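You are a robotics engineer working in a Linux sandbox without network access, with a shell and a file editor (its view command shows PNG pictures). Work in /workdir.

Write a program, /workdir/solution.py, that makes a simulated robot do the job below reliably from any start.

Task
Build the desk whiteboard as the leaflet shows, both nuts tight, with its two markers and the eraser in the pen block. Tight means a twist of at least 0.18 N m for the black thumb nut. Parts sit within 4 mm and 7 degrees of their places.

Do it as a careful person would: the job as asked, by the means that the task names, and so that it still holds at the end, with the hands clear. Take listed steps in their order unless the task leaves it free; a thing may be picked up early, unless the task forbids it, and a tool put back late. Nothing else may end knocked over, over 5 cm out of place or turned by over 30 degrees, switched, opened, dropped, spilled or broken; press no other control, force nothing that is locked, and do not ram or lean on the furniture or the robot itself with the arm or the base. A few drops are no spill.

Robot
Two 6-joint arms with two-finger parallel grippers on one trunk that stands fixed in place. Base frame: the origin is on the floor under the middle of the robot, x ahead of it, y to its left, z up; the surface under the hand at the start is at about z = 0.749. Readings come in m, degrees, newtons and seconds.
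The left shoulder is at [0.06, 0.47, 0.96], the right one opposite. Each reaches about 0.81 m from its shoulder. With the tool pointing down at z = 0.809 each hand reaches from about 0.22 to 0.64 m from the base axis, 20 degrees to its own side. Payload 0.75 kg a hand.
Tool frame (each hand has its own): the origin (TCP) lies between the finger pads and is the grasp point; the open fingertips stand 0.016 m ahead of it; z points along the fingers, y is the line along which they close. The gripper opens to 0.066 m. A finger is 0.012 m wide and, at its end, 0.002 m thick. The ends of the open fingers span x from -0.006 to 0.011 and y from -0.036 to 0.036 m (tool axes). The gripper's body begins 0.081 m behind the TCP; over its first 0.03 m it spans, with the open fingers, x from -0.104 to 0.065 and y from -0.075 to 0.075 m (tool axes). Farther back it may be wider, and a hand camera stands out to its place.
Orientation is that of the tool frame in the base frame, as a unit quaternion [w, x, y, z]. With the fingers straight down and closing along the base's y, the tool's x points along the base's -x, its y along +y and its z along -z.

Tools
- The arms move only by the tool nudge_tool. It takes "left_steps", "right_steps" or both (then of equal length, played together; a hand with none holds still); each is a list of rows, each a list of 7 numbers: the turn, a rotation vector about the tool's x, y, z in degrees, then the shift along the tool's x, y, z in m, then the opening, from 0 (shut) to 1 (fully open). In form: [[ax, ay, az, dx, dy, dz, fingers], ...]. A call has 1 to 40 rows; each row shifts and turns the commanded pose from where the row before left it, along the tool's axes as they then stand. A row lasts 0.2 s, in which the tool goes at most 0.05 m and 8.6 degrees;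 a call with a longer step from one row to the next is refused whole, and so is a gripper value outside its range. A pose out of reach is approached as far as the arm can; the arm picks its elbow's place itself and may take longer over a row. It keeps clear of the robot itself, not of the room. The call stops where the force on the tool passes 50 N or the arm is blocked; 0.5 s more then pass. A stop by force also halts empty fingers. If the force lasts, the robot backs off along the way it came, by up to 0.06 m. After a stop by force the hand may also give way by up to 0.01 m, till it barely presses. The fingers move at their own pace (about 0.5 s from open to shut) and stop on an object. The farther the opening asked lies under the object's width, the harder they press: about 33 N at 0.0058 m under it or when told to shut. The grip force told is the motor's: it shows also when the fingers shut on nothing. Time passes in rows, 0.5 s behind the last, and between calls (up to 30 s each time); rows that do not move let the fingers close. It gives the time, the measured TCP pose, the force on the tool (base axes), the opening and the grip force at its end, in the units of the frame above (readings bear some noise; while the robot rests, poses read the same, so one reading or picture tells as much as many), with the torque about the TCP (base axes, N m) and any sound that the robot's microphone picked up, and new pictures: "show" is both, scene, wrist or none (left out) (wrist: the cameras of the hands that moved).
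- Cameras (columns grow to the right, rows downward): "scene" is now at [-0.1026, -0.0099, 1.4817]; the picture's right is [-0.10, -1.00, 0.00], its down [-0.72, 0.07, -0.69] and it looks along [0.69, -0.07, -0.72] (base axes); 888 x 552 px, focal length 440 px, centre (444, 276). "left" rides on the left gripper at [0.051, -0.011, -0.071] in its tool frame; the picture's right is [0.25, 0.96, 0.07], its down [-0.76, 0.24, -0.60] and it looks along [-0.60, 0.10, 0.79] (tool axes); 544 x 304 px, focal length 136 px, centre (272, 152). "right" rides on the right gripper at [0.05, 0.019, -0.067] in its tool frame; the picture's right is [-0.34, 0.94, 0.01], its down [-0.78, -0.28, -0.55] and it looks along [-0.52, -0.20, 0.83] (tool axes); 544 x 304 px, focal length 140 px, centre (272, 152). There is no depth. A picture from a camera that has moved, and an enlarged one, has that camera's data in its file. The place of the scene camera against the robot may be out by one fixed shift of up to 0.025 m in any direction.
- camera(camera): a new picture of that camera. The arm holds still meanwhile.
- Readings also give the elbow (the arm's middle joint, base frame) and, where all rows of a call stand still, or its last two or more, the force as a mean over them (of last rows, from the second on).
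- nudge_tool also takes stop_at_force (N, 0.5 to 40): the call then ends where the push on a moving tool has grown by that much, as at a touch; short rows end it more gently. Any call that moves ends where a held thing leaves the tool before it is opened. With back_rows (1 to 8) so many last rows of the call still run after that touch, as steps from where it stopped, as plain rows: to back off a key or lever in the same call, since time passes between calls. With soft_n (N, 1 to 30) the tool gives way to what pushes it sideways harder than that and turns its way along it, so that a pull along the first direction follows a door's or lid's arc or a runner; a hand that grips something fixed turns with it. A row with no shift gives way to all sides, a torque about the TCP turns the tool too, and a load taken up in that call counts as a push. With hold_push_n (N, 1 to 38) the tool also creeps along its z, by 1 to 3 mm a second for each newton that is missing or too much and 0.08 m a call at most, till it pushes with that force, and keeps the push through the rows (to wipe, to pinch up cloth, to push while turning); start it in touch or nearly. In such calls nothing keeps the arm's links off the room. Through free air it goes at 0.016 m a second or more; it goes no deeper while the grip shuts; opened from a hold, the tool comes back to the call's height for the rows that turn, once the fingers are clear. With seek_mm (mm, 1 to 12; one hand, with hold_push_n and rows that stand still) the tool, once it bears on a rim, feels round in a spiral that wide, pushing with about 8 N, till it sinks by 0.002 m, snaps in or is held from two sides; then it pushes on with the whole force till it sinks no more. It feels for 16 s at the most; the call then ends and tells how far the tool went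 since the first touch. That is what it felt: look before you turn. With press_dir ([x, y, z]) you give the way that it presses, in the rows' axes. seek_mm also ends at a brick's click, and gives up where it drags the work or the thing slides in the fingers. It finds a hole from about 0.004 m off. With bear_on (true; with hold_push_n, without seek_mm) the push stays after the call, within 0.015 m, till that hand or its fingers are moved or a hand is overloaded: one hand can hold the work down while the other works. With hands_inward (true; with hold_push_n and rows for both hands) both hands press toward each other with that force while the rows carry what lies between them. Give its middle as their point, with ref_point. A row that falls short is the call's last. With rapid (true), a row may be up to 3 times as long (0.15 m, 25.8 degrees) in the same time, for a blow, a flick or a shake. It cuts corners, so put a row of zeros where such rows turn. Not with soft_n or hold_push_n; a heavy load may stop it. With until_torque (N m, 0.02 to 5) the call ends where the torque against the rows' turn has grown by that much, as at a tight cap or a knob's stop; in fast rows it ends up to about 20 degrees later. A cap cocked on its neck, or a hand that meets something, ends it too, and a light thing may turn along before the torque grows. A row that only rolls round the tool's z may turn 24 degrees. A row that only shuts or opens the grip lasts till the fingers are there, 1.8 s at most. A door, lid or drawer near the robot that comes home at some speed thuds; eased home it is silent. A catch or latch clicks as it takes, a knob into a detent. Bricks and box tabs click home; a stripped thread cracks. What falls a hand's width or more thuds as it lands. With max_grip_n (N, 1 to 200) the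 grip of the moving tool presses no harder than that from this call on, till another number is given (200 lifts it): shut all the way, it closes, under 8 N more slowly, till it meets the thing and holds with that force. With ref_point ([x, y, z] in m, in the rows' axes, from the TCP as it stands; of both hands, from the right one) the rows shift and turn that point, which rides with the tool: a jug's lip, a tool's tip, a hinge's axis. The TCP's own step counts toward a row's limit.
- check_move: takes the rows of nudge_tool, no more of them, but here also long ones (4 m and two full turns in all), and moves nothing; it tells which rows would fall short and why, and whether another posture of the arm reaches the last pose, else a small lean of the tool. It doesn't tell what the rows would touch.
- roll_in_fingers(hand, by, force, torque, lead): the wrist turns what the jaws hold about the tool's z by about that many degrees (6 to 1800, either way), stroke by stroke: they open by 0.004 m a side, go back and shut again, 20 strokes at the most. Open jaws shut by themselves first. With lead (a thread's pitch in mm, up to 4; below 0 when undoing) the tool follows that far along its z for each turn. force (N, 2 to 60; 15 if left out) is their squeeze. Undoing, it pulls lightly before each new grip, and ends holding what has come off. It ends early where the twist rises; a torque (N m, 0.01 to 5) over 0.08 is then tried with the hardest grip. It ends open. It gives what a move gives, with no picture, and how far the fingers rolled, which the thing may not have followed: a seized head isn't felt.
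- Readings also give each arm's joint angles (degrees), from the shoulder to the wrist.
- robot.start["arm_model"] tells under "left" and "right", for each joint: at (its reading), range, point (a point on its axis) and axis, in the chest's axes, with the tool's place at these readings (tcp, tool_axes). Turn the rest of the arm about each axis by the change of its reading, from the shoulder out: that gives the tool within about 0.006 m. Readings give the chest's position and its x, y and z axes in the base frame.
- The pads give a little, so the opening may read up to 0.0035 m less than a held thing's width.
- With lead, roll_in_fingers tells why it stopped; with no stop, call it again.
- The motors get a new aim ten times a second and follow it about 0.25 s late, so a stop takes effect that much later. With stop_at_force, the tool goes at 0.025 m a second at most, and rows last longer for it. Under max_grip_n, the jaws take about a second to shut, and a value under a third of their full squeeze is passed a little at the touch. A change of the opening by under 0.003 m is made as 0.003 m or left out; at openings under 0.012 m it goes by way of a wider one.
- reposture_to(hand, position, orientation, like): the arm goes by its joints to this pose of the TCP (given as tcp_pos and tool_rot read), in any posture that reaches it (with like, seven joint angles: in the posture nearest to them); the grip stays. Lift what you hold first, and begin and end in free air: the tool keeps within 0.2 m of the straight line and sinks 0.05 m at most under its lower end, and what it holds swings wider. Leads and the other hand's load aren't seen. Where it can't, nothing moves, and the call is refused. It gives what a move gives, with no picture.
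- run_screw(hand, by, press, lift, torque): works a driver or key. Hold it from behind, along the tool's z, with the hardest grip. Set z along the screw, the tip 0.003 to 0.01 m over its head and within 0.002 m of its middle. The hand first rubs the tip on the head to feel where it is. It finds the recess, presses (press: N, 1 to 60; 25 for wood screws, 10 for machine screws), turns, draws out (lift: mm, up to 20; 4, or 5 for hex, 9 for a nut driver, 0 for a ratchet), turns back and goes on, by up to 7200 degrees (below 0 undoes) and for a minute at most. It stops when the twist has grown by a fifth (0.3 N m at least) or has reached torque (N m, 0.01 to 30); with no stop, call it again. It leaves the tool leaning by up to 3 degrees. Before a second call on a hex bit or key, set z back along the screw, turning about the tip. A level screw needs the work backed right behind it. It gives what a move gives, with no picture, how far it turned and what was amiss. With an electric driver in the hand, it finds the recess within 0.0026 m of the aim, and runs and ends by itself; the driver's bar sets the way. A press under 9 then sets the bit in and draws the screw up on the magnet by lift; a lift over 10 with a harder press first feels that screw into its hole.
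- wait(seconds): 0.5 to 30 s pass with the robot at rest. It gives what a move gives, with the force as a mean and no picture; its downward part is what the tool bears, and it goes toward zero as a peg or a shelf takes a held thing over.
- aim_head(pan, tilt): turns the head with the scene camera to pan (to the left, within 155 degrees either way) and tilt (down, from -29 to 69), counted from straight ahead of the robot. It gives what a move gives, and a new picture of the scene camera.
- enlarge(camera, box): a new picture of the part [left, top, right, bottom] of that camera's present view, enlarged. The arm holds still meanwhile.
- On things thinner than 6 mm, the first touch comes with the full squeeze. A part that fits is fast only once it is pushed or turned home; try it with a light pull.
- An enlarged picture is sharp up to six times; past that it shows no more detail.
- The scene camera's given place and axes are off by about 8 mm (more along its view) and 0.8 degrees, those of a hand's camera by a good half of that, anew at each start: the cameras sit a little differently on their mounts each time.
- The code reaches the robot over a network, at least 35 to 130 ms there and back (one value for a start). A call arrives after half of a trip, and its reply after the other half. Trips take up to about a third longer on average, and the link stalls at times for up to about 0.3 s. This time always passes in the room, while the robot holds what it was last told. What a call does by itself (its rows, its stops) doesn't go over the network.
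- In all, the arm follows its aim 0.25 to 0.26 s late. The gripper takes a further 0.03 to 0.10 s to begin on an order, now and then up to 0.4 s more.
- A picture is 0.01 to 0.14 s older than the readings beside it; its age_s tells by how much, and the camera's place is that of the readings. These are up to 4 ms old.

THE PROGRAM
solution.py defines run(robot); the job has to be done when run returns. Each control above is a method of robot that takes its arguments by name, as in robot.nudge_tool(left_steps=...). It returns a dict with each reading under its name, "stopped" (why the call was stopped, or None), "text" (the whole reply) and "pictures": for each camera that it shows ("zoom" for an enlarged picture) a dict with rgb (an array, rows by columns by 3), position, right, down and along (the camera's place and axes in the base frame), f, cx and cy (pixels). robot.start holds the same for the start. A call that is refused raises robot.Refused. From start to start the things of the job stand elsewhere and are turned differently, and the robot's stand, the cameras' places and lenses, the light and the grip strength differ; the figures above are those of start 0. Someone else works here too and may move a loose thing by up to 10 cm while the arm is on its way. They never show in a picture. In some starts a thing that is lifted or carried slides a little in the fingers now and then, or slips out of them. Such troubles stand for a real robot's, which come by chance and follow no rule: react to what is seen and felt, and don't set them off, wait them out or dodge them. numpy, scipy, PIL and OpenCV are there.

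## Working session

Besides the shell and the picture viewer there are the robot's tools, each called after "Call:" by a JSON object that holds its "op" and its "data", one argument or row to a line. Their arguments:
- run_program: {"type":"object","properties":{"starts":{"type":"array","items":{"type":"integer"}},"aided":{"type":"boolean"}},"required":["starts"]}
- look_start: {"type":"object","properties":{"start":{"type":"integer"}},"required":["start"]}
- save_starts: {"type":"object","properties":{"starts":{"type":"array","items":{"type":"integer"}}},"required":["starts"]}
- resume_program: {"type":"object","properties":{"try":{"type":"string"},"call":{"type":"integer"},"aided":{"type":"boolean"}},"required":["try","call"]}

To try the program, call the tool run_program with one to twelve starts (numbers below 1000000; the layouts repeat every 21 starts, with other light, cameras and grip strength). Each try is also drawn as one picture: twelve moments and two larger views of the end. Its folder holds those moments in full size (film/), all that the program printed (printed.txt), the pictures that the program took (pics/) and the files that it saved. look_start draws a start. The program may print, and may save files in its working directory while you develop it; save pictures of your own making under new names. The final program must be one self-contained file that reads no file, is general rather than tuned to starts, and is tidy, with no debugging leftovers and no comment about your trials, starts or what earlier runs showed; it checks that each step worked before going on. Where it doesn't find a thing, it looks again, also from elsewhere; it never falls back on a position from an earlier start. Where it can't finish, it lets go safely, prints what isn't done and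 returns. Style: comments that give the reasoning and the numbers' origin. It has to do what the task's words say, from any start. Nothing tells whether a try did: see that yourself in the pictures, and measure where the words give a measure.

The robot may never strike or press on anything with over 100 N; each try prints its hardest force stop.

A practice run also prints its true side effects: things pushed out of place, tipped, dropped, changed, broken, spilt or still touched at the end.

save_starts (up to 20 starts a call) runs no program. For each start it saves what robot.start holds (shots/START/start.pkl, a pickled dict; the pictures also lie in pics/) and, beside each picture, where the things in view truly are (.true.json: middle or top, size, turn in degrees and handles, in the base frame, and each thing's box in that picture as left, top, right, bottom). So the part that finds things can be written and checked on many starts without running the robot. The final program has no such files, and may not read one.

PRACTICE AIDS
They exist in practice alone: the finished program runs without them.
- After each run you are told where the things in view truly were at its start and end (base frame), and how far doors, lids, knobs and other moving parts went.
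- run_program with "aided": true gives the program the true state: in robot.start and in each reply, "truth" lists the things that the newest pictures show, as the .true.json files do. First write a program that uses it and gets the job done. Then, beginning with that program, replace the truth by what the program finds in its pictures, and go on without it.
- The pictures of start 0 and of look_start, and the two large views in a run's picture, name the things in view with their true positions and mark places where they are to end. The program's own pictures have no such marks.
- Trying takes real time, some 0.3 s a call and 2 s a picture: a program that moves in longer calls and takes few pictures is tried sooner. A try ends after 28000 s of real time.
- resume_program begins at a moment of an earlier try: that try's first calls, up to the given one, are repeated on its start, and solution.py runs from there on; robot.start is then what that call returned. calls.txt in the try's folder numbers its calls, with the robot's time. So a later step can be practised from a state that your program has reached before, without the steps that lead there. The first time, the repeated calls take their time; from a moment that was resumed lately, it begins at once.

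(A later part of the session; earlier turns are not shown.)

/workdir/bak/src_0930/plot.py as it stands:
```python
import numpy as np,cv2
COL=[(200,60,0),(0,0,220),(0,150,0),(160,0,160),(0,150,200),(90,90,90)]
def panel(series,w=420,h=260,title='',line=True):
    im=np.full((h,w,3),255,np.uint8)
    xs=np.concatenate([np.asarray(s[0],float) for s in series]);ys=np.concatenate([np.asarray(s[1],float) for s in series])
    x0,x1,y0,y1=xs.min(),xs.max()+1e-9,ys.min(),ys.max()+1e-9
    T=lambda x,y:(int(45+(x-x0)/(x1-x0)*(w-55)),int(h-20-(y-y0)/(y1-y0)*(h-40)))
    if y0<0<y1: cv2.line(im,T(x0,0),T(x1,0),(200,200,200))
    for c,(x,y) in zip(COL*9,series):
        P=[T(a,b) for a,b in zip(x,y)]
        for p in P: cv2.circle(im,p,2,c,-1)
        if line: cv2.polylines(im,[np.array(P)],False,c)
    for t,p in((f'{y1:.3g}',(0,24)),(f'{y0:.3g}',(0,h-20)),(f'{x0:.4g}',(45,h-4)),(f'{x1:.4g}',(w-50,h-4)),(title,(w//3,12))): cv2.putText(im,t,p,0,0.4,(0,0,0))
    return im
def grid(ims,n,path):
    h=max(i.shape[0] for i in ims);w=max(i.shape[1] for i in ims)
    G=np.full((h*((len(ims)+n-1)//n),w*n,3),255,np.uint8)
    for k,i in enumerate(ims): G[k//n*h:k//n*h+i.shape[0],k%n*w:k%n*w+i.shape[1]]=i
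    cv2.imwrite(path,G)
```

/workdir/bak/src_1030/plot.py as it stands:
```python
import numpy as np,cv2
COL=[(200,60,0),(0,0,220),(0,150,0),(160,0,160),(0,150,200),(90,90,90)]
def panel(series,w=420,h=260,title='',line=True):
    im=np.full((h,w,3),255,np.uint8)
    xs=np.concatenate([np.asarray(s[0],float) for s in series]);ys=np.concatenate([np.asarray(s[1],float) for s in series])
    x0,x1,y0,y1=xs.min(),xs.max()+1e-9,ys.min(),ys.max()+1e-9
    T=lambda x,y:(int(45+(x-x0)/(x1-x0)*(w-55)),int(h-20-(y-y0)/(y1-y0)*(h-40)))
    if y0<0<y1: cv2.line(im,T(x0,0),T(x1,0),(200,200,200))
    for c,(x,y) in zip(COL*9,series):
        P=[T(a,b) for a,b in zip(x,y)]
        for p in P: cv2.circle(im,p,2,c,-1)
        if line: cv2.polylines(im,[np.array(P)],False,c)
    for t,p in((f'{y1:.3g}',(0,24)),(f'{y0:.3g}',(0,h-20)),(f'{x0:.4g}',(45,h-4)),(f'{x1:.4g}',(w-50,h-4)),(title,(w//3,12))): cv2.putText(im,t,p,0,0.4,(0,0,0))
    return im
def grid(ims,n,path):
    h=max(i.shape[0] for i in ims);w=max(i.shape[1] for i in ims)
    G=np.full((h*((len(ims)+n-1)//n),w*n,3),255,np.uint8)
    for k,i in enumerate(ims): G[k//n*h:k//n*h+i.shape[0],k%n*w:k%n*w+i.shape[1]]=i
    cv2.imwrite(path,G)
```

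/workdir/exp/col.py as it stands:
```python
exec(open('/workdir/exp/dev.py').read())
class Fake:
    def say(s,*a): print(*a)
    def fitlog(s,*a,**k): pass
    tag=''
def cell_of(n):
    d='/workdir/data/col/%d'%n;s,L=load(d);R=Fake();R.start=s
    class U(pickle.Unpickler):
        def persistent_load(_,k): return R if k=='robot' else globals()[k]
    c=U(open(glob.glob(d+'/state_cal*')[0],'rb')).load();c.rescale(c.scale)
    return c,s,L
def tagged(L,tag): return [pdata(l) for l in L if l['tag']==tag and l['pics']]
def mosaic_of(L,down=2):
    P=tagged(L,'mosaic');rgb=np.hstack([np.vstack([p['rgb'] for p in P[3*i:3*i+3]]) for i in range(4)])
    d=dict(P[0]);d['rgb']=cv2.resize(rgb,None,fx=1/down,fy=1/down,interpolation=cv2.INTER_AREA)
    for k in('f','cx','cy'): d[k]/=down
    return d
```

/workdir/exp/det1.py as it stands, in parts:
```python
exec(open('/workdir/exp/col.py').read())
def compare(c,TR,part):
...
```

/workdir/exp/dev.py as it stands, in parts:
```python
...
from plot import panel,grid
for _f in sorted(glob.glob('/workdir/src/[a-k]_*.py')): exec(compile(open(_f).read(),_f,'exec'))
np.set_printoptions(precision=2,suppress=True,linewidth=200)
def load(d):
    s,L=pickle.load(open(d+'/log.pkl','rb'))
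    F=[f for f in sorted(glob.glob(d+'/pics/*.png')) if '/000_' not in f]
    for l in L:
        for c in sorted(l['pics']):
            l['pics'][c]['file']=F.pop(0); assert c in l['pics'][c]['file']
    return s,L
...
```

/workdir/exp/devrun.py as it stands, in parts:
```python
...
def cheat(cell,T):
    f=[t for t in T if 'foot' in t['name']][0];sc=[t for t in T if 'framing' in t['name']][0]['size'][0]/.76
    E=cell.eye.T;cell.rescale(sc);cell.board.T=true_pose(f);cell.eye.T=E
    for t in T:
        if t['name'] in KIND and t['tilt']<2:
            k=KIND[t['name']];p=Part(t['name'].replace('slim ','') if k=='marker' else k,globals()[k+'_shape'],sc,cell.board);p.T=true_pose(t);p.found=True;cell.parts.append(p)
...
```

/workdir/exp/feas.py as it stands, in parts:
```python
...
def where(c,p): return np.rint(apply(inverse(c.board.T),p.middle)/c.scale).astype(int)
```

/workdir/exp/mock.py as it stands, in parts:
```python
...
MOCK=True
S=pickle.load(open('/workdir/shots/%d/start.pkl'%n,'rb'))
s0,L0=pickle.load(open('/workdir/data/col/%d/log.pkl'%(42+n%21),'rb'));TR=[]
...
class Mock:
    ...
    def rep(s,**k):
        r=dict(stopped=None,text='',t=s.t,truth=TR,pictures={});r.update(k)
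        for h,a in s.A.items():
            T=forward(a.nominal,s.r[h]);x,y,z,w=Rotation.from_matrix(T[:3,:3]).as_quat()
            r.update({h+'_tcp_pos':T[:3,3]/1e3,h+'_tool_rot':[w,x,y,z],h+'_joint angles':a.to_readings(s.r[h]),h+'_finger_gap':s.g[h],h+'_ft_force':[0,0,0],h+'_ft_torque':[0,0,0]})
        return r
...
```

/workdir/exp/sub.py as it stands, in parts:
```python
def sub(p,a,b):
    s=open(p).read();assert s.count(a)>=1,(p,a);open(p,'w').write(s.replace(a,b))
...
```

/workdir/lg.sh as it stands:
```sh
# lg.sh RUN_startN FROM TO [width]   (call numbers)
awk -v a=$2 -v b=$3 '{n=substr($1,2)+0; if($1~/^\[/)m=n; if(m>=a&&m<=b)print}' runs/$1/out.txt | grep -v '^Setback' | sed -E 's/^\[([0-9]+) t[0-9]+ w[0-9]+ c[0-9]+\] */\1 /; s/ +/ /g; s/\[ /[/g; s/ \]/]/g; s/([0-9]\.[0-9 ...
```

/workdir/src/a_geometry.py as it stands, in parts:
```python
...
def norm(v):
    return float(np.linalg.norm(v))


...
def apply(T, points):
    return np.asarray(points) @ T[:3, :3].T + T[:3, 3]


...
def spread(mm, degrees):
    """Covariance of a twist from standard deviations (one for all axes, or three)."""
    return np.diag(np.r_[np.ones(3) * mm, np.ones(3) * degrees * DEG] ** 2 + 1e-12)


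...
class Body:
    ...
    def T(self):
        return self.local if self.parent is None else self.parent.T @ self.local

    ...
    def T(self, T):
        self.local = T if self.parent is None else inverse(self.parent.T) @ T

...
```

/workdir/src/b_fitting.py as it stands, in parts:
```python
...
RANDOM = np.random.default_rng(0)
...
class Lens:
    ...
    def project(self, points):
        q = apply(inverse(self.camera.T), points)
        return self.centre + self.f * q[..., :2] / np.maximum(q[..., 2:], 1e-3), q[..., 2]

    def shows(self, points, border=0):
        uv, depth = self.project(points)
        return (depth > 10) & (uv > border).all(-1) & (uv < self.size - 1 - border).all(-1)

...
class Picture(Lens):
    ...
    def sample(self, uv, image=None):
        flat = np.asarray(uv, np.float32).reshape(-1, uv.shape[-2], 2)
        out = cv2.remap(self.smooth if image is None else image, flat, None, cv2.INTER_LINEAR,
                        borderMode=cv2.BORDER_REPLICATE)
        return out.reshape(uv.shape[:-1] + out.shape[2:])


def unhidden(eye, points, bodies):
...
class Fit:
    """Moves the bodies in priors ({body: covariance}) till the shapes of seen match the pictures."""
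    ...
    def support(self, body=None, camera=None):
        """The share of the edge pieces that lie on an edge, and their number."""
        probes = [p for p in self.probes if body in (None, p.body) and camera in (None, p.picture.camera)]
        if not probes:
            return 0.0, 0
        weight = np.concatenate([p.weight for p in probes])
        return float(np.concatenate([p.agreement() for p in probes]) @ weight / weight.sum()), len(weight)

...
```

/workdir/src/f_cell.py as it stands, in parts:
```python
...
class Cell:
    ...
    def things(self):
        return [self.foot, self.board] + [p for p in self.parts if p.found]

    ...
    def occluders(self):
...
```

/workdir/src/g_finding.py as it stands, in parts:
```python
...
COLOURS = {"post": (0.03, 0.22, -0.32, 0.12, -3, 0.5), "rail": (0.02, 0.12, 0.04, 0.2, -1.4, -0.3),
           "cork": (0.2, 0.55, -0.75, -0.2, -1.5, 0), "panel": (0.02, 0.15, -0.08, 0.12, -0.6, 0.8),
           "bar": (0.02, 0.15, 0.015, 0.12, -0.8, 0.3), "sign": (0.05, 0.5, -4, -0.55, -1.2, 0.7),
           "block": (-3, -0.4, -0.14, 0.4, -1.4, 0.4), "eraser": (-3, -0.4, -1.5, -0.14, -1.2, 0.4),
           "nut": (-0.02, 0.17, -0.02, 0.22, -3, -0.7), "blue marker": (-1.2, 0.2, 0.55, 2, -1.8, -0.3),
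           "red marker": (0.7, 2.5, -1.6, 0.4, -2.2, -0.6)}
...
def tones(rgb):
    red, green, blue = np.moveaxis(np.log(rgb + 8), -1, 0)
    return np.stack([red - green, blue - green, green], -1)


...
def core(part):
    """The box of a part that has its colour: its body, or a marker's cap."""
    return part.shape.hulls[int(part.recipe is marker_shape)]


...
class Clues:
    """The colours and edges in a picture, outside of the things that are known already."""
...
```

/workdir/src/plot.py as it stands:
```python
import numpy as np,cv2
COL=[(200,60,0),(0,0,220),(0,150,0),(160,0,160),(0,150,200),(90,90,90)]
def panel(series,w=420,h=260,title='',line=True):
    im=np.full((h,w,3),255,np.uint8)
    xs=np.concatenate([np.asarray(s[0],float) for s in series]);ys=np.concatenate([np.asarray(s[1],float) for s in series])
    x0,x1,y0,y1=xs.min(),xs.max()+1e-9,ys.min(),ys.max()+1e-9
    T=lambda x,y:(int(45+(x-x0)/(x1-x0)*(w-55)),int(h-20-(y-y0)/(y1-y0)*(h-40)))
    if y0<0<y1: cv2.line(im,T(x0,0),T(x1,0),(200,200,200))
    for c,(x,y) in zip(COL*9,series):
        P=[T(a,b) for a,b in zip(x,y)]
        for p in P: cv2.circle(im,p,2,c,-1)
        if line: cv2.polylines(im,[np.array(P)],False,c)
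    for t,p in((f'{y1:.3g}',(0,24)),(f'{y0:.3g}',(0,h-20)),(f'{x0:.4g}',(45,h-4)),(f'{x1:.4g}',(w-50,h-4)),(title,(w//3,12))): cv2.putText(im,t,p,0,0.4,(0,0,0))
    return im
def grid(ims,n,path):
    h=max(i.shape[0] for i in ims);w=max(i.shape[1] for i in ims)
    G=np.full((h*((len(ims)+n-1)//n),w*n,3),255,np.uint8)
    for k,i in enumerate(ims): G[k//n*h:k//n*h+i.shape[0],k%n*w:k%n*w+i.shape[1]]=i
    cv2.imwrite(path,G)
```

```bash
cd /workdir && cat > exp/tone.py <<'E'
exec(open('/workdir/exp/col.py').read())
out={}
for n in map(int,sys.argv[1:]):
    R=Fake();R.say=lambda *a:0;R.start=pickle.load(open('shots/%d/start.pkl'%n,'rb'));c=Cell(R)
    TR=json.load(open('shots/%d/pics/000_scene.true.json'%n));TR=TR['things'] if isinstance(TR,dict) else TR
    try: cheat(c,[t for t in TR if 'size' in t])
    except Exception as e: print(n,repr(e));continue
    c.board.found=True;p=Picture(R.start['pictures']['scene'],c.eye)
    for k in (1,.4,.15): f=Fit([p],c.things(),c.occluders(),{c.eye:spread(14*k,.8*k)},tries=30,spacing=4)
    if f.support()[0]<.45: print(n,'bad',f.support());continue
    occ=c.occluders()
    for b in occ:
        if b.name in('link','hand'): b.margin=25
    K=Clues(c,p,occ);eye=c.eye.T[:3,3];o={'cast':c.eye.cast}
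    for part in c.parts:
        h=core(part);pts=apply(part.T,h[:3]+h[3:]*RANDOM.uniform(-1,1,(200,3))*np.where(h[3:]>30,.85,.3))
        pts=pts[unhidden(eye,pts,[b for b in occ if b is not part and b is not c.board])&p.shows(pts)]
        if len(pts)>40: o.setdefault(part.name,[]).append(np.median(tones(p.sample(p.project(pts)[0]))-c.eye.cast,0))
    out[n]=o
pickle.dump(out,open('/tmp/tone%s.pkl'%sys.argv[1],'wb'))
E
export OMP_NUM_THREADS=1; A=$(ls shots | head -31); B=$(ls shots | tail -n +32); (python3 exp/tone.py $A & python3 exp/tone.py $B; wait) 2>&1 | tail; cat > exp/tone2.py <<'E'
exec(open('/workdir/exp/dev.py').read())
O={}
for f in glob.glob('/tmp/tone*.pkl'): O.update(pickle.load(open(f,'rb')))
print(len(O));C=np.array([o['cast'] for o in O.values()]);print('cast',C.mean(0),C.std(0),C.min(0),C.max(0))
for k in COLOURS:
    A=np.array([v for o in O.values() for v in o.get(k,[])]);print(k,len(A),'mean',A.mean(0),'sd',A.std(0),'range',np.c_[A.min(0),A.max(0)].ravel(),COLOURS[k])
print(O[88])
E
python3 exp/tone2.py
```

```text
62
cast [-0.13 -0.04  4.74] [0.05 0.06 0.13] [-0.24 -0.17  4.52] [-0.02  0.09  5.12]
post 63 mean [ 0.15 -0.14 -0.17] sd [0.02 0.04 0.12] range [ 0.08  0.18 -0.25 -0.04 -0.58  0.11] (0.03, 0.22, -0.32, 0.12, -3, 0.5)
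rail 114 mean [ 0.06  0.1  -0.62] sd [0.02 0.02 0.17] range [ 0.03  0.11  0.05  0.15 -1.09 -0.37] (0.02, 0.12, 0.04, 0.2, -1.4, -0.3)
cork 56 mean [ 0.39 -0.39 -0.92] sd [0.05 0.09 0.16] range [ 0.3   0.49 -0.65 -0.2  -1.31 -0.48] (0.2, 0.55, -0.75, -0.2, -1.5, 0)
panel 60 mean [ 0.08  0.02 -0.09] sd [0.02 0.02 0.12] range [ 0.04  0.12 -0.05  0.06 -0.31  0.17] (0.02, 0.15, -0.08, 0.12, -0.6, 0.8)
bar 61 mean [ 0.08  0.06 -0.01] sd [0.01 0.02 0.1 ] range [ 0.06  0.11  0.03  0.09 -0.41  0.2 ] (0.02, 0.15, 0.015, 0.12, -0.8, 0.3)
sign 44 mean [ 0.3  -1.05 -0.14] sd [0.05 0.22 0.23] range [ 0.17  0.41 -1.62 -0.62 -0.66  0.39] (0.05, 0.5, -4, -0.55, -1.2, 0.7)
block 59 mean [-1.07  0.07 -0.04] sd [0.19 0.08 0.11] range [-1.53 -0.71 -0.09  0.23 -0.3   0.24] (-3, -0.4, -0.14, 0.4, -1.4, 0.4)
eraser 33 mean [-1.05 -0.46 -0.19] sd [0.21 0.14 0.23] range [-1.45 -0.71 -0.76 -0.16 -0.67  0.17] (-3, -0.4, -1.5, -0.14, -1.2, 0.4)
nut 62 mean [ 0.08  0.09 -1.15] sd [0.02 0.03 0.16] range [ 0.01  0.12 -0.01  0.14 -1.7  -0.82] (-0.02, 0.17, -0.02, 0.22, -3, -0.7)
blue marker 62 mean [-0.21  0.94 -0.9 ] sd [0.14 0.1  0.13] range [-0.72  0.03  0.74  1.18 -1.22 -0.62] (-1.2, 0.2, 0.55, 2, -1.8, -0.3)
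red marker 56 mean [ 1.3  -0.17 -1.2 ] sd [0.17 0.29 0.13] range [ 0.92  1.75 -0.9   0.45 -1.53 -0.93] (0.7, 2.5, -1.6, 0.4, -2.2, -0.6)
{'cast': array([-0.04, -0.08,  4.65], dtype=float32), 'post': [array([ 0.11, -0.15, -0.11], dtype=float32), array([ 0.11, -0.12, -0.15], dtype=float32)], 'rail': [array([ 0.04,  0.1 , -0.57], dtype=float32), array([ 0.04,  0.1 , -0.55], dtype=float32)], 'cork': [array([ 0.37, -0.2 , -1.09], dtype=float32)], 'panel': [array([ 0.04,  0.  , -0.31], dtype=float32)], 'bar': [array([0.06, 0.05, 0.05], dtype=float32)], 'sign': [array([ 0.26, -0.92, -0.05], dtype=float32)], 'block': [array([-0.84, -0.  , -0.11], dtype=float32)], 'blue marker': [array([-0.34,  0.93, -1.07], dtype=float32)], 'red marker': [array([ 1.38,  0.07, -1.41], dtype=float32)], 'nut': [array([ 0.04,  0.07, -1.15], dtype=float32)]}
```

```bash
cd /workdir && cat > exp/brief.py <<'E'
# per step near-miss summary
import sys,glob,re,numpy as np
def nums(s): return [float(x) for x in re.findall(r'-?\d+\.?\d*(?:e[-+]?\d+)?',s)]
for d in sorted(glob.glob('runs/'+sys.argv[1]+'*')):
    txt=open(d+'/out.txt').read();print('##',d)
    for blk in txt.split('===== ')[1:]:
        L=blk.split('\n');name=L[0];L=[l for l in L[1:] if l.startswith('[')];t=[nums(l)[1] for l in L]
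        if not L: continue
        B=[l.split('] ',1)[1].strip() for l in L]
        f=lambda k:[b for b in B if b.startswith(k)]
        least=[nums(b)[-1] for b in f('slid')+f('moved')];slid=[np.abs(nums(b)[:6]) for b in f('slid')]
        lag=[np.linalg.norm(nums(b.split('err')[1])[:3]) for b in B if re.match(r'(to |wiggle|pressed|open|at |lifted|shut)',b)]
        foot=[nums(b)[3:6] for b in f('foot')]
        print(' %-11s %d %3.0fs'%(name,nums(L[0])[0],t[-1]-t[0]),'ho',len(f('hand over')),'arr',len(f('arrive')),'ent',len(f('entry')),'wig',len(f('wiggle')),'least %.2f'%min(least+[1]),
          'insp',*['%.2f'%min(nums(b.split('least')[1])[:2]) for b in f('fit inspect')][-1:],'slid %.0f/%.0f'%((np.max(slid,0)[:3].max(),np.max(slid,0)[3:].max()) if slid else (0,0)),'lag %.0f'%max(lag+[0]),
          'seat',*['%.1f/%.2f'%(nums(b)[6],nums(b)[8]) for b in f('seated')][:3],'foot',*['%.0f'%x for x in (foot[-1] if foot else [])],'SB %d'%len(f('SETBACK')) if f('SETBACK') else '')
E
python3 exp/brief.py 026
```

```text
## runs/026_start85
 left post   88  60s ho 0 arr 2 ent 1 wig 0 least 0.57 insp 0.57 slid 1/1 lag 3 seat -0.2/0.71 foot 1 -0 -0 
 right post  145  99s ho 1 arr 2 ent 1 wig 1 least 0.63 insp 0.62 slid 1/1 lag 10 seat -0.4/0.70 foot 0 -0 -0 
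 lower rail  222 423s ho 2 arr 2 ent 2 wig 9 least 0.54 insp 0.49 slid 2/4 lag 15 seat -10.2/0.35 13.6/0.82 foot 4 -0 -0 SB 7
## runs/026_start88
 left post   107  67s ho 0 arr 2 ent 1 wig 0 least 0.50 insp 0.66 slid 1/0 lag 3 seat -0.1/0.78 foot 0 -0 -0 
 right post  164  61s ho 0 arr 2 ent 1 wig 0 least 0.37 insp 0.85 slid 2/0 lag 2 seat -0.1/0.68 foot 0 -0 -0 
 lower rail  222  87s ho 0 arr 2 ent 1 wig 3 least 0.54 insp 0.61 slid 1/4 lag 9 seat -0.7/0.66 foot 0 -0 0 
 cork        292 199s ho 1 arr 1 ent 1 wig 4 least 0.64 insp 0.70 slid 1/4 lag 6 seat 0.4/0.50 foot 0 -0 0 SB 2
 upper rail  437  62s ho 0 arr 1 ent 1 wig 0 least 0.59 insp 0.59 slid 1/1 lag 2 seat 1.5/0.67 foot 0 -0 0 
 panel       494 100s ho 1 arr 1 ent 1 wig 0 least 0.54 insp 0.80 slid 2/3 lag 8 seat 1.6/0.77 foot 0 -0 0 
 bar         589  87s ho 0 arr 2 ent 1 wig 3 least 0.83 insp 0.84 slid 1/5 lag 10 seat -0.4/0.93 foot 0 -0 0 
 sign        665  60s ho 0 arr 1 ent 1 wig 0 least 0.80 insp 0.90 slid 1/1 lag 7 seat -1.6/0.92 foot 0 -0 0 
 left nut    723 544s ho 0 arr 1 ent 1 wig 0 least 0.51 insp 0.74 slid 1/1 lag 2 seat 1.3/0.65 -5.1/0.66 -4.6/0.65 foot -7 1 3 SB 7
## runs/026_start89
 left post   88  60s ho 0 arr 3 ent 1 wig 0 least 0.74 insp 0.58 slid 1/1 lag 3 seat -0.9/0.73 foot 0 -0 -0 
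 right post  143  99s ho 1 arr 1 ent 1 wig 1 least 0.60 insp 0.61 slid 2/1 lag 8 seat -0.6/0.65 foot 0 -0 0 
 lower rail  216 199s ho 1 arr 6 ent 2 wig 8 least 0.47 insp 0.60 slid 2/2 lag 8 seat -1.0/0.70 foot 0 0 0 
 cork        363 114s ho 1 arr 3 ent 1 wig 1 least 0.52 insp 0.75 slid 2/5 lag 6 seat 0.5/0.50 foot 0 0 0 
 upper rail  459 114s ho 1 arr 5 ent 1 wig 1 least 0.58 insp 0.65 slid 1/1 lag 7 seat 0.5/0.66 foot 0 0 0 
 panel       555 158s ho 1 arr 5 ent 1 wig 0 least 0.61 insp 0.16 slid 1/1 lag 4 seat 31.7/0.42 foot -0 -3 5 SB 7
```

```bash
cd /workdir && sh lg.sh 026_start88 175 205 170 | grep -v 'usual\|mates'; sh lg.sh 026_start89 262 345 190 | grep -v 'usual'
```

```text
176 fit survey take sup 0.8 1306 post 0.8 402 trim[0.4 0.5 0.2 0.1 0.2 0.0]
176 moved [0.4 0.4 -0.1 0.1 -0.0 -0.1] least 0.76
177 near err [0.2 -0.3 -0.8 0.1 -0.0 -0.0] F [1. 1. 4.] gap 32.0
178 at err [0.9 0.6 1.0 0.0 -0.0 0.0] F [1. 2. 4.] gap 32.0
179 shut on 16.7 err [0.8 0.6 0.7 0.1 -0.1 -0.0] F [2. 1. 5.] gap 16.0
180 lifted err [0.2 0.3 0.0 -0.1 0.2 -0.1] F [2. 0. -8.] gap 16.0
183 fit survey held sup 0.8 780 post 0.8 326 trim[0.5 0.4 0.4 0.2 0.0 0.0]
183 slid [-0.3 0.9 -0.2 0.2 0.2 0.3] least 0.76
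183 build left 1.0 end [0. 0.] [-36. 41. 63. -42. 50. 67.]
188 fit survey hover sup 0.7 873 post 0.8 352 trim[0.8 -0.3 -0.1 -0.0 0.0 -0.1]
188 slid [-0.6 -0.1 -1.2 0.3 -0.1 -0.1] least 0.65
189 near err [-0.6 -1. -0.7 -0.0 -0.0 -0.1] F [1. -0. 4.] gap 16.0 h 33.3 keys [-0.6 -0.9 -0.]
193 crept
197 fit survey near sup 0.7 873 post 0.8 351 trim[0.7 0.1 -0.3 -0.0 0.1 -0.1]
197 slid [-0.0 0.0 0.1 0.0 0.0 0.0] least 0.59
198 arrive [0.5 1.1 -0.3 0.2 0.0 -0.0] bias [-0.0 0.0 -0.0 0.1 -0.0 0.0]
199 arrive [-0.2 0.4 -1.6 0.1 0.0 0.0] bias [-0.0 0.1 0.0 0.2 -0.0 0.0]
199 entry err [-0.2 0.4 -1.6 0.1 0.0 0.0] F [2. -0. 4.] gap 16.0 h 25.4 keys [-0.1 0.7 -0.]
200 to 14 err [-0.5 0.3 1.1 0.0 -0.0 -0.0] F [2. -2. 4.] gap 16.0 h 15.2 keys [-0.3 0.5 -0.]
204 fit survey inside sup 0.7 901 post 0.8 296 trim[0.8 -0.3 -0.2 0.0 0.0 -0.1]
204 slid [0.2 -0.0 0.1 0.0 -0.0 0.1] least 0.37
264 fit survey held sup 0.7 610 rail 0.8 138 trim[1.2 0.0 -0.0 0.0 0. -0.1]
264 slid [-0.0 0.3 -0.5 0.3 -0.2 -0.1] least 0.64
264 build right 3.2 end [8. 0.6] [51. 37. 86. -125. 50. -133.]
271 fit survey hover sup 0.7 485 rail 0.7 317 post 0.7 183 post 0.6 88 trim[1.2 0.1 -0.4 -0.5 0.1 -0.3]
271 slid [0.4 -0.1 0.2 1.6 -0.5 0.7] least 0.68
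271 mates [0. 0. 0. 0. -0.4 -0.2] [0.1 0.0 0.5 0.0 0.1 0.3]
272 near err [0.0 0.6 0.2 -0.1 -0.0 0.2] F [2. 1. 3.] gap 12.9 h 188.0 keys [-0.4 -1.0 -10.3 0.3 -0.8 0.]
277 fit survey near sup 0.7 548 rail 0.7 319 post 0.8 196 post 0.6 138 trim[1.1 -0.0 -0.6 -0.5 0.2 -0.4]
277 slid [0.0 0.0 -0.0 0.1 0. 0.0] least 0.65
277 mates [0. 0. 0. 0.0 -0.0 -0.0] [0. 0. 0. -0.0 -0.3 0.4]
278 arrive [0.3 -0.6 -1.9 -0.3 -0.0 -0.1] bias [-0.0 0.0 -0.0 0.0 -0.1 -0.2]
279 arrive [1.5 -0.9 4.3 0.0 -0.2 0.0] bias [-0.1 -0.0 -0.0 -0.0 -0.2 -0.3]
280 arrive [0.6 0.2 0.4 0.0 -0.1 -0.0] bias [-0.1 0. -0.1 -0.0 -0.1 -0.3]
280 entry err [0.6 0.2 0.4 0.0 -0.1 -0.0] F [2. 2. 5.] gap 12.9 h 180.9 keys [0.7 -1.3 -9.2 0.6 -1.1 0.]
281 to 158 err [-0.5 0.4 3.5 1.1 0.1 -0.0] F [2. 4. 4.] gap 12.9 h 164.3 keys [-0.4 0.5 0. -0.6 0.5 -4.4]
282 wiggle err [0.4 -0.1 1.9 1.6 -0. 0.2] F [-4. -5. 4.] gap 12.9 h 164.2 keys [-0.1 0.0 0. 0.6 0.1 -6.4]
287 fit survey inside sup 0.7 614 rail 0.6 309 post 0.8 187 post 0.7 198 trim[0.7 -0.1 -0.4 -0.7 0.1 -0.5]
287 slid [0.3 -0.0 0.4 -0.2 0.0 0.3] least 0.56
287 mates [0. 0. 0. -0.2 0.6 0.2] [0. 0. 0. -0. -0.0 -0.6]
287 inside? err [0.4 -0.1 1.9 1.5 -0.0 0.2] F [-3. -5. 4.] gap 12.9 h 164.9 keys [-2.0 0.1 0. 0.7 0.2 -7.2]
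288 wiggle err [-1.3 -0.7 1.7 1.7 0.4 -0.0] F [-6. -9. 2.] gap 12.9 h 164.2 keys [-1.2 -0.7 0. -1.4 -0.6 -6.7]
293 fit survey inside sup 0.7 617 rail 0.6 314 post 0.8 190 post 0.7 192 trim[0.8 -0.1 -0.2 -0.8 0.1 -0.5]
293 slid [-0.0 0.0 -0.1 0.2 -0.1 0.3] least 0.58
293 mates [0. 0. 0. 0.1 0.1 -0.2] [0. 0. 0. 0.0 -0.3 -0.1]
293 inside? err [-1.3 -0.7 1.7 1.6 0.3 -0.0] F [-8. -9. 3.] gap 12.9 h 164.8 keys [-1.2 -0.4 0.0 -0.3 -0.3 -7.3]
294 wiggle err [-0.5 -0.4 2.3 1.5 0.1 0.0] F [-2. -4. 3.] gap 12.9 h 164.2 keys [-0.7 -0.3 0.0 -0.4 -0.2 -5.9]
299 fit survey inside sup 0.7 586 rail 0.6 288 post 0.8 190 post 0.7 183 trim[0.8 0.3 -0.0 -0.8 0.0 -0.5]
299 slid [-0.3 -0.0 -0.6 0.6 -0.1 0.3] least 0.61
299 mates [0. 0. 0. -0.0 0.0 -0.0] [0. 0. 0. -0.0 0.0 -0.1]
299 inside? err [-0.5 -0.4 2.3 1.5 0.1 0.0] F [-3. -4. 4.] gap 12.9 h 164.9 keys [-1.1 -0.5 0.0 -1.3 -0.4 -6.7]
300 near err [-0.4 0.1 0.0 0.0 0.1 0.1] F [0. 1. 4.] gap 12.9 h 187.5 keys [-0.9 -1.5 -9.4 -0.2 -1.3 0.0]
301 foot [-0.1 0.0 0.1] [0.2 -0.0 0.0] 0.7 293
306 crept
311 fit survey near sup 0.7 520 rail 0.7 295 post 0.8 194 post 0.6 148 trim[1.0 0.2 -0.6 -0.6 0.1 -0.7]
311 slid [-0. -0. 0.0 0.1 0.2 0.0] least 0.69
311 mates [0. 0. 0. 0.0 -0.7 -0.] [-0. -0. 0. 0.0 0.2 0.7]
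312 arrive [-1.5 -0.8 -0.3 -0.0 -0. -0.1] bias [-0.0 -0.1 0.0 -0.0 -0.1 -0.2]
313 arrive [-0.6 0.3 1.3 -0.0 -0.0 -0.0] bias [-0.0 -0.1 0.0 -0. -0.1 -0.3]
313 entry err [-0.6 0.3 1.3 -0.0 -0.0 -0.0] F [1. 3. 3.] gap 12.9 h 181.9 keys [-0.5 -1.3 -9.7 -0.6 -1.1 0.]
314 to 158 err [-0.0 0.8 3.2 1.4 0.1 0.1] F [3. 3. 4.] gap 12.9 h 164.9 keys [-0.5 1.0 0. 0.1 1.1 -5.7]
315 wiggle err [-0.4 -0.7 2.3 1.5 -0.0 0.1] F [-7. -9. 3.] gap 12.9 h 164.3 keys [-0.6 -0.6 0. -0.2 -0.5 -6.0]
320 crept
325 fit survey inside sup 0.7 591 rail 0.6 284 post 0.8 184 post 0.6 196 trim[0.8 0.2 0.2 -0.7 0.1 -0.6]
325 slid [-0.1 -0.0 -0.2 0.4 0.0 0.2] least 0.57
325 mates [0. 0. 0. -0.0 0.3 0.2] [0. 0. 0. 0.0 0.0 -0.8]
325 inside? err [-0.3 -0.2 2.0 1.6 0.0 0.1] F [-7. -9. 5.] gap 12.9 h 165.3 keys [-2.5 -0.2 0. -0.8 -0.1 -6.6]
326 wiggle err [0.6 -0.1 2.7 1.5 -0.1 -0.0] F [-4. -6. 4.] gap 12.9 h 164.9 keys [0.8 -0.0 0. 0.6 0.0 -6.3]
331 fit survey inside sup 0.7 597 rail 0.6 282 post 0.8 186 post 0.6 208 trim[0.6 0.3 -0.0 -0.8 0.0 -0.6]
331 slid [0.2 -0.2 0.9 0.1 -0.1 0.1] least 0.55
331 mates [0. 0. 0. 0.0 0.9 -0.2] [0. 0. 0. 0.0 0.3 -0.0]
331 inside? err [0.6 -0.1 2.7 1.5 -0.1 -0.0] F [-4. -7. 4.] gap 12.9 h 164.3 keys [-0.9 0.5 0.0 0.0 0.5 -6.2]
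332 wiggle err [0.0 -1.0 -2.8 -0.3 0.2 -0.0] F [-6. -7. 2.] gap 12.9 h 155.2 keys [0.2 -1.1 -1.2 0.0 -1.1 0.0]
337 fit survey inside sup 0.7 594 rail 0.7 269 post 0.8 197 post 0.7 191 trim[0.6 0.6 -0.2 -0.8 0.0 -0.6]
337 slid [-0.4 0.0 -0.3 0.0 -0.0 0.0] least 0.65
337 mates [0. 0. 0. -0. -1.2 0.1] [0. 0. 0. 0.1 0.0 -0.0]
337 inside? err [-0.1 -0.9 -2.6 -0.3 0.1 -0.0] F [-7. -9. 4.] gap 12.9 h 155.3 keys [3.8 -0.8 -1.3 -0.5 -0.8 0.]
338 to 138 err [-0.6 4.4 6.2 -0.5 -0.8 0.3] F [-8. -8. 7.] gap 12.9 h 144.6 keys [-1.6 4.3 -1.8 -0.4 4.3 0.]
340 wiggle err [-0.3 0.1 -1.2 -0.2 0.1 -0.1] F [-5. -5. 4.] gap 12.9 h 136.7 keys [-0.0 0.0 -1. -0.5 0.0 0.]
341 to 118 err [-0.8 0.6 -2.1 -0.1 0.1 0.2] F [-8. -9. 6.] gap 12.9 h 115.7 keys [-1.5 0.6 -0.5 -0.6 0.6 0.]
342 to 98 err [-0.3 0.8 -2.2 -0.0 0.2 0.2] F [-8. -9. 6.] gap 12.9 h 95.5 keys [-1.1 0.8 -0.2 -0.1 0.8 0.]
343 to 78 err [0.0 0.3 -1.1 -0.0 0.2 0.2] F [-7. -9. 6.] gap 12.9 h 76.5 keys [-0.6 0.3 -0.0 0.2 0.3 0.]
344 to 58 err [-0.9 0.1 -2.1 -0.0 0.1 -0.] F [9. 11. -6.] gap 13.5 h 55.7 keys [-0.9 0.0 -0.3 -0.9 0.0 0.]
345 to 38 err [1.0 1.8 4.6 0.3 -0.6 -0.3] F [-6. -4. -2.] gap 14.7 h 43.6 keys [1.9 1.9 0. 0.6 1.9 -1.5]
```

```bash
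cd /workdir && cat exp/sub.py && cat > /tmp/e.py <<'E'
exec(open('/workdir/exp/sub.py').read())
import re
def rep(f,a,b):
    p='/workdir/src/'+f+'.py';s=open(p).read();assert s.count(a)==1,(f,a,s.count(a));open(p,'w').write(s.replace(a,b))
def btw(f,a,z,b):
    p='/workdir/src/'+f+'.py';s=open(p).read();assert s.count(a)==1,(f,a,s.count(a));i=s.index(a);j=s.index(z,i+1);open(p,'w').write(s[:i]+b+s[j:])
E
cp /tmp/e.py exp/ed.py; cat exp/mock.py | head -120
```

```text
def sub(p,a,b):
    s=open(p).read();assert s.count(a)>=1,(p,a);open(p,'w').write(s.replace(a,b))
def between(p,a,b,new):
    s=open(p).read();i=s.index(a);j=s.index(b,i) if b else len(s);open(p,'w').write(s[:i]+new+s[j:])
# kinematic stand-in: python3 exp/mock.py START  (runs solution.py with blind fits)
import sys,os,pickle,glob
n=int(sys.argv[1]);os.makedirs('/tmp/mock%d'%n,exist_ok=True);os.chdir('/tmp/mock%d'%n)
exec(compile(open('/workdir/solution.py').read(),'/workdir/solution.py','exec'))
MOCK=True
S=pickle.load(open('/workdir/shots/%d/start.pkl'%n,'rb'))
s0,L0=pickle.load(open('/workdir/data/col/%d/log.pkl'%(42+n%21),'rb'));TR=[]
for r in [s0]+[l['r'] for l in L0]:
    for t in r.get('truth',[]):
        if 'size' in t and not any(t['name']==u['name'] and t['centre']==u['centre'] for u in TR): TR.append(t)
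S['truth']=TR
class Mock:
    class Refused(Exception): pass
    def __init__(s):
        s.start=S;s.A={k:Arm(s,k) for k in ('left','right')};s.q={k:a.aim for k,a in s.A.items()};s.g={k:.066 for k in s.A};s.t=0;s.r=dict(s.q)
    def rep(s,**k):
        r=dict(stopped=None,text='',t=s.t,truth=TR,pictures={});r.update(k)
        for h,a in s.A.items():
            T=forward(a.nominal,s.r[h]);x,y,z,w=Rotation.from_matrix(T[:3,:3]).as_quat()
            r.update({h+'_tcp_pos':T[:3,3]/1e3,h+'_tool_rot':[w,x,y,z],h+'_joint angles':a.to_readings(s.r[h]),h+'_finger_gap':s.g[h],h+'_ft_force':[0,0,0],h+'_ft_torque':[0,0,0]})
        return r
    def to(s,h,q): s.q[h]=q;g=burden(q);m=q+SAG*g;B=STICK+RUB*abs(g);s.r[h]=np.clip(s.r[h],m-B,m+B)
    def nudge_tool(s,**k):
        for h,a in s.A.items():
            for r in k.get(h+'_steps',[]):
                assert norm(r[:3])<8.6 and norm(r[3:6])<.05 and 0<=r[6]<=1,r
                s.to(h,backward(a.nominal,forward(a.nominal,s.q[h])@pose(np.array(r[3:6])*1e3,rotation(np.array(r[:3])*DEG)),np.sign(s.q[h][4])));s.t+=.2
                s.g[h]=max(r[6]*.066,WIDTH.get(h,0)/1e3)
        s.t+=.6;return s.rep()
    def reposture_to(s,hand,position,orientation,like): s.to(hand,s.A[hand].from_readings(like));s.t+=1.5;return s.rep()
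    def aim_head(s,**k): return s.rep(pictures=S['pictures'])
    def wait(s,seconds): s.t+=seconds;return s.rep()
    def camera(s,camera): return dict(text='',pictures={camera:S['pictures'][camera]})
    def enlarge(s,camera,box):
        p=dict(S['pictures'][camera]);z=p['rgb'].shape[1]/(box[2]-box[0]);p.update(f=p['f']*z,cx=(p['cx']-box[0])*z,cy=(p['cy']-box[1])*z);return dict(text='',pictures={'zoom':p})
WIDTH={}
def _search(self,reach): self.offsets=np.zeros((len(self.uv),5));self.trust=np.full((len(self.uv),5),.75)
Probes.search=_search
Logged.fitlog=lambda s,tag,fit,pics,text='':s.say('  fit',tag,fit and fit.support(),text)
Logged.checkpoint=lambda *a:None
if os.path.exists('/workdir/exp/mockx.py'): exec(open('/workdir/exp/mockx.py').read())
run(Mock())
```

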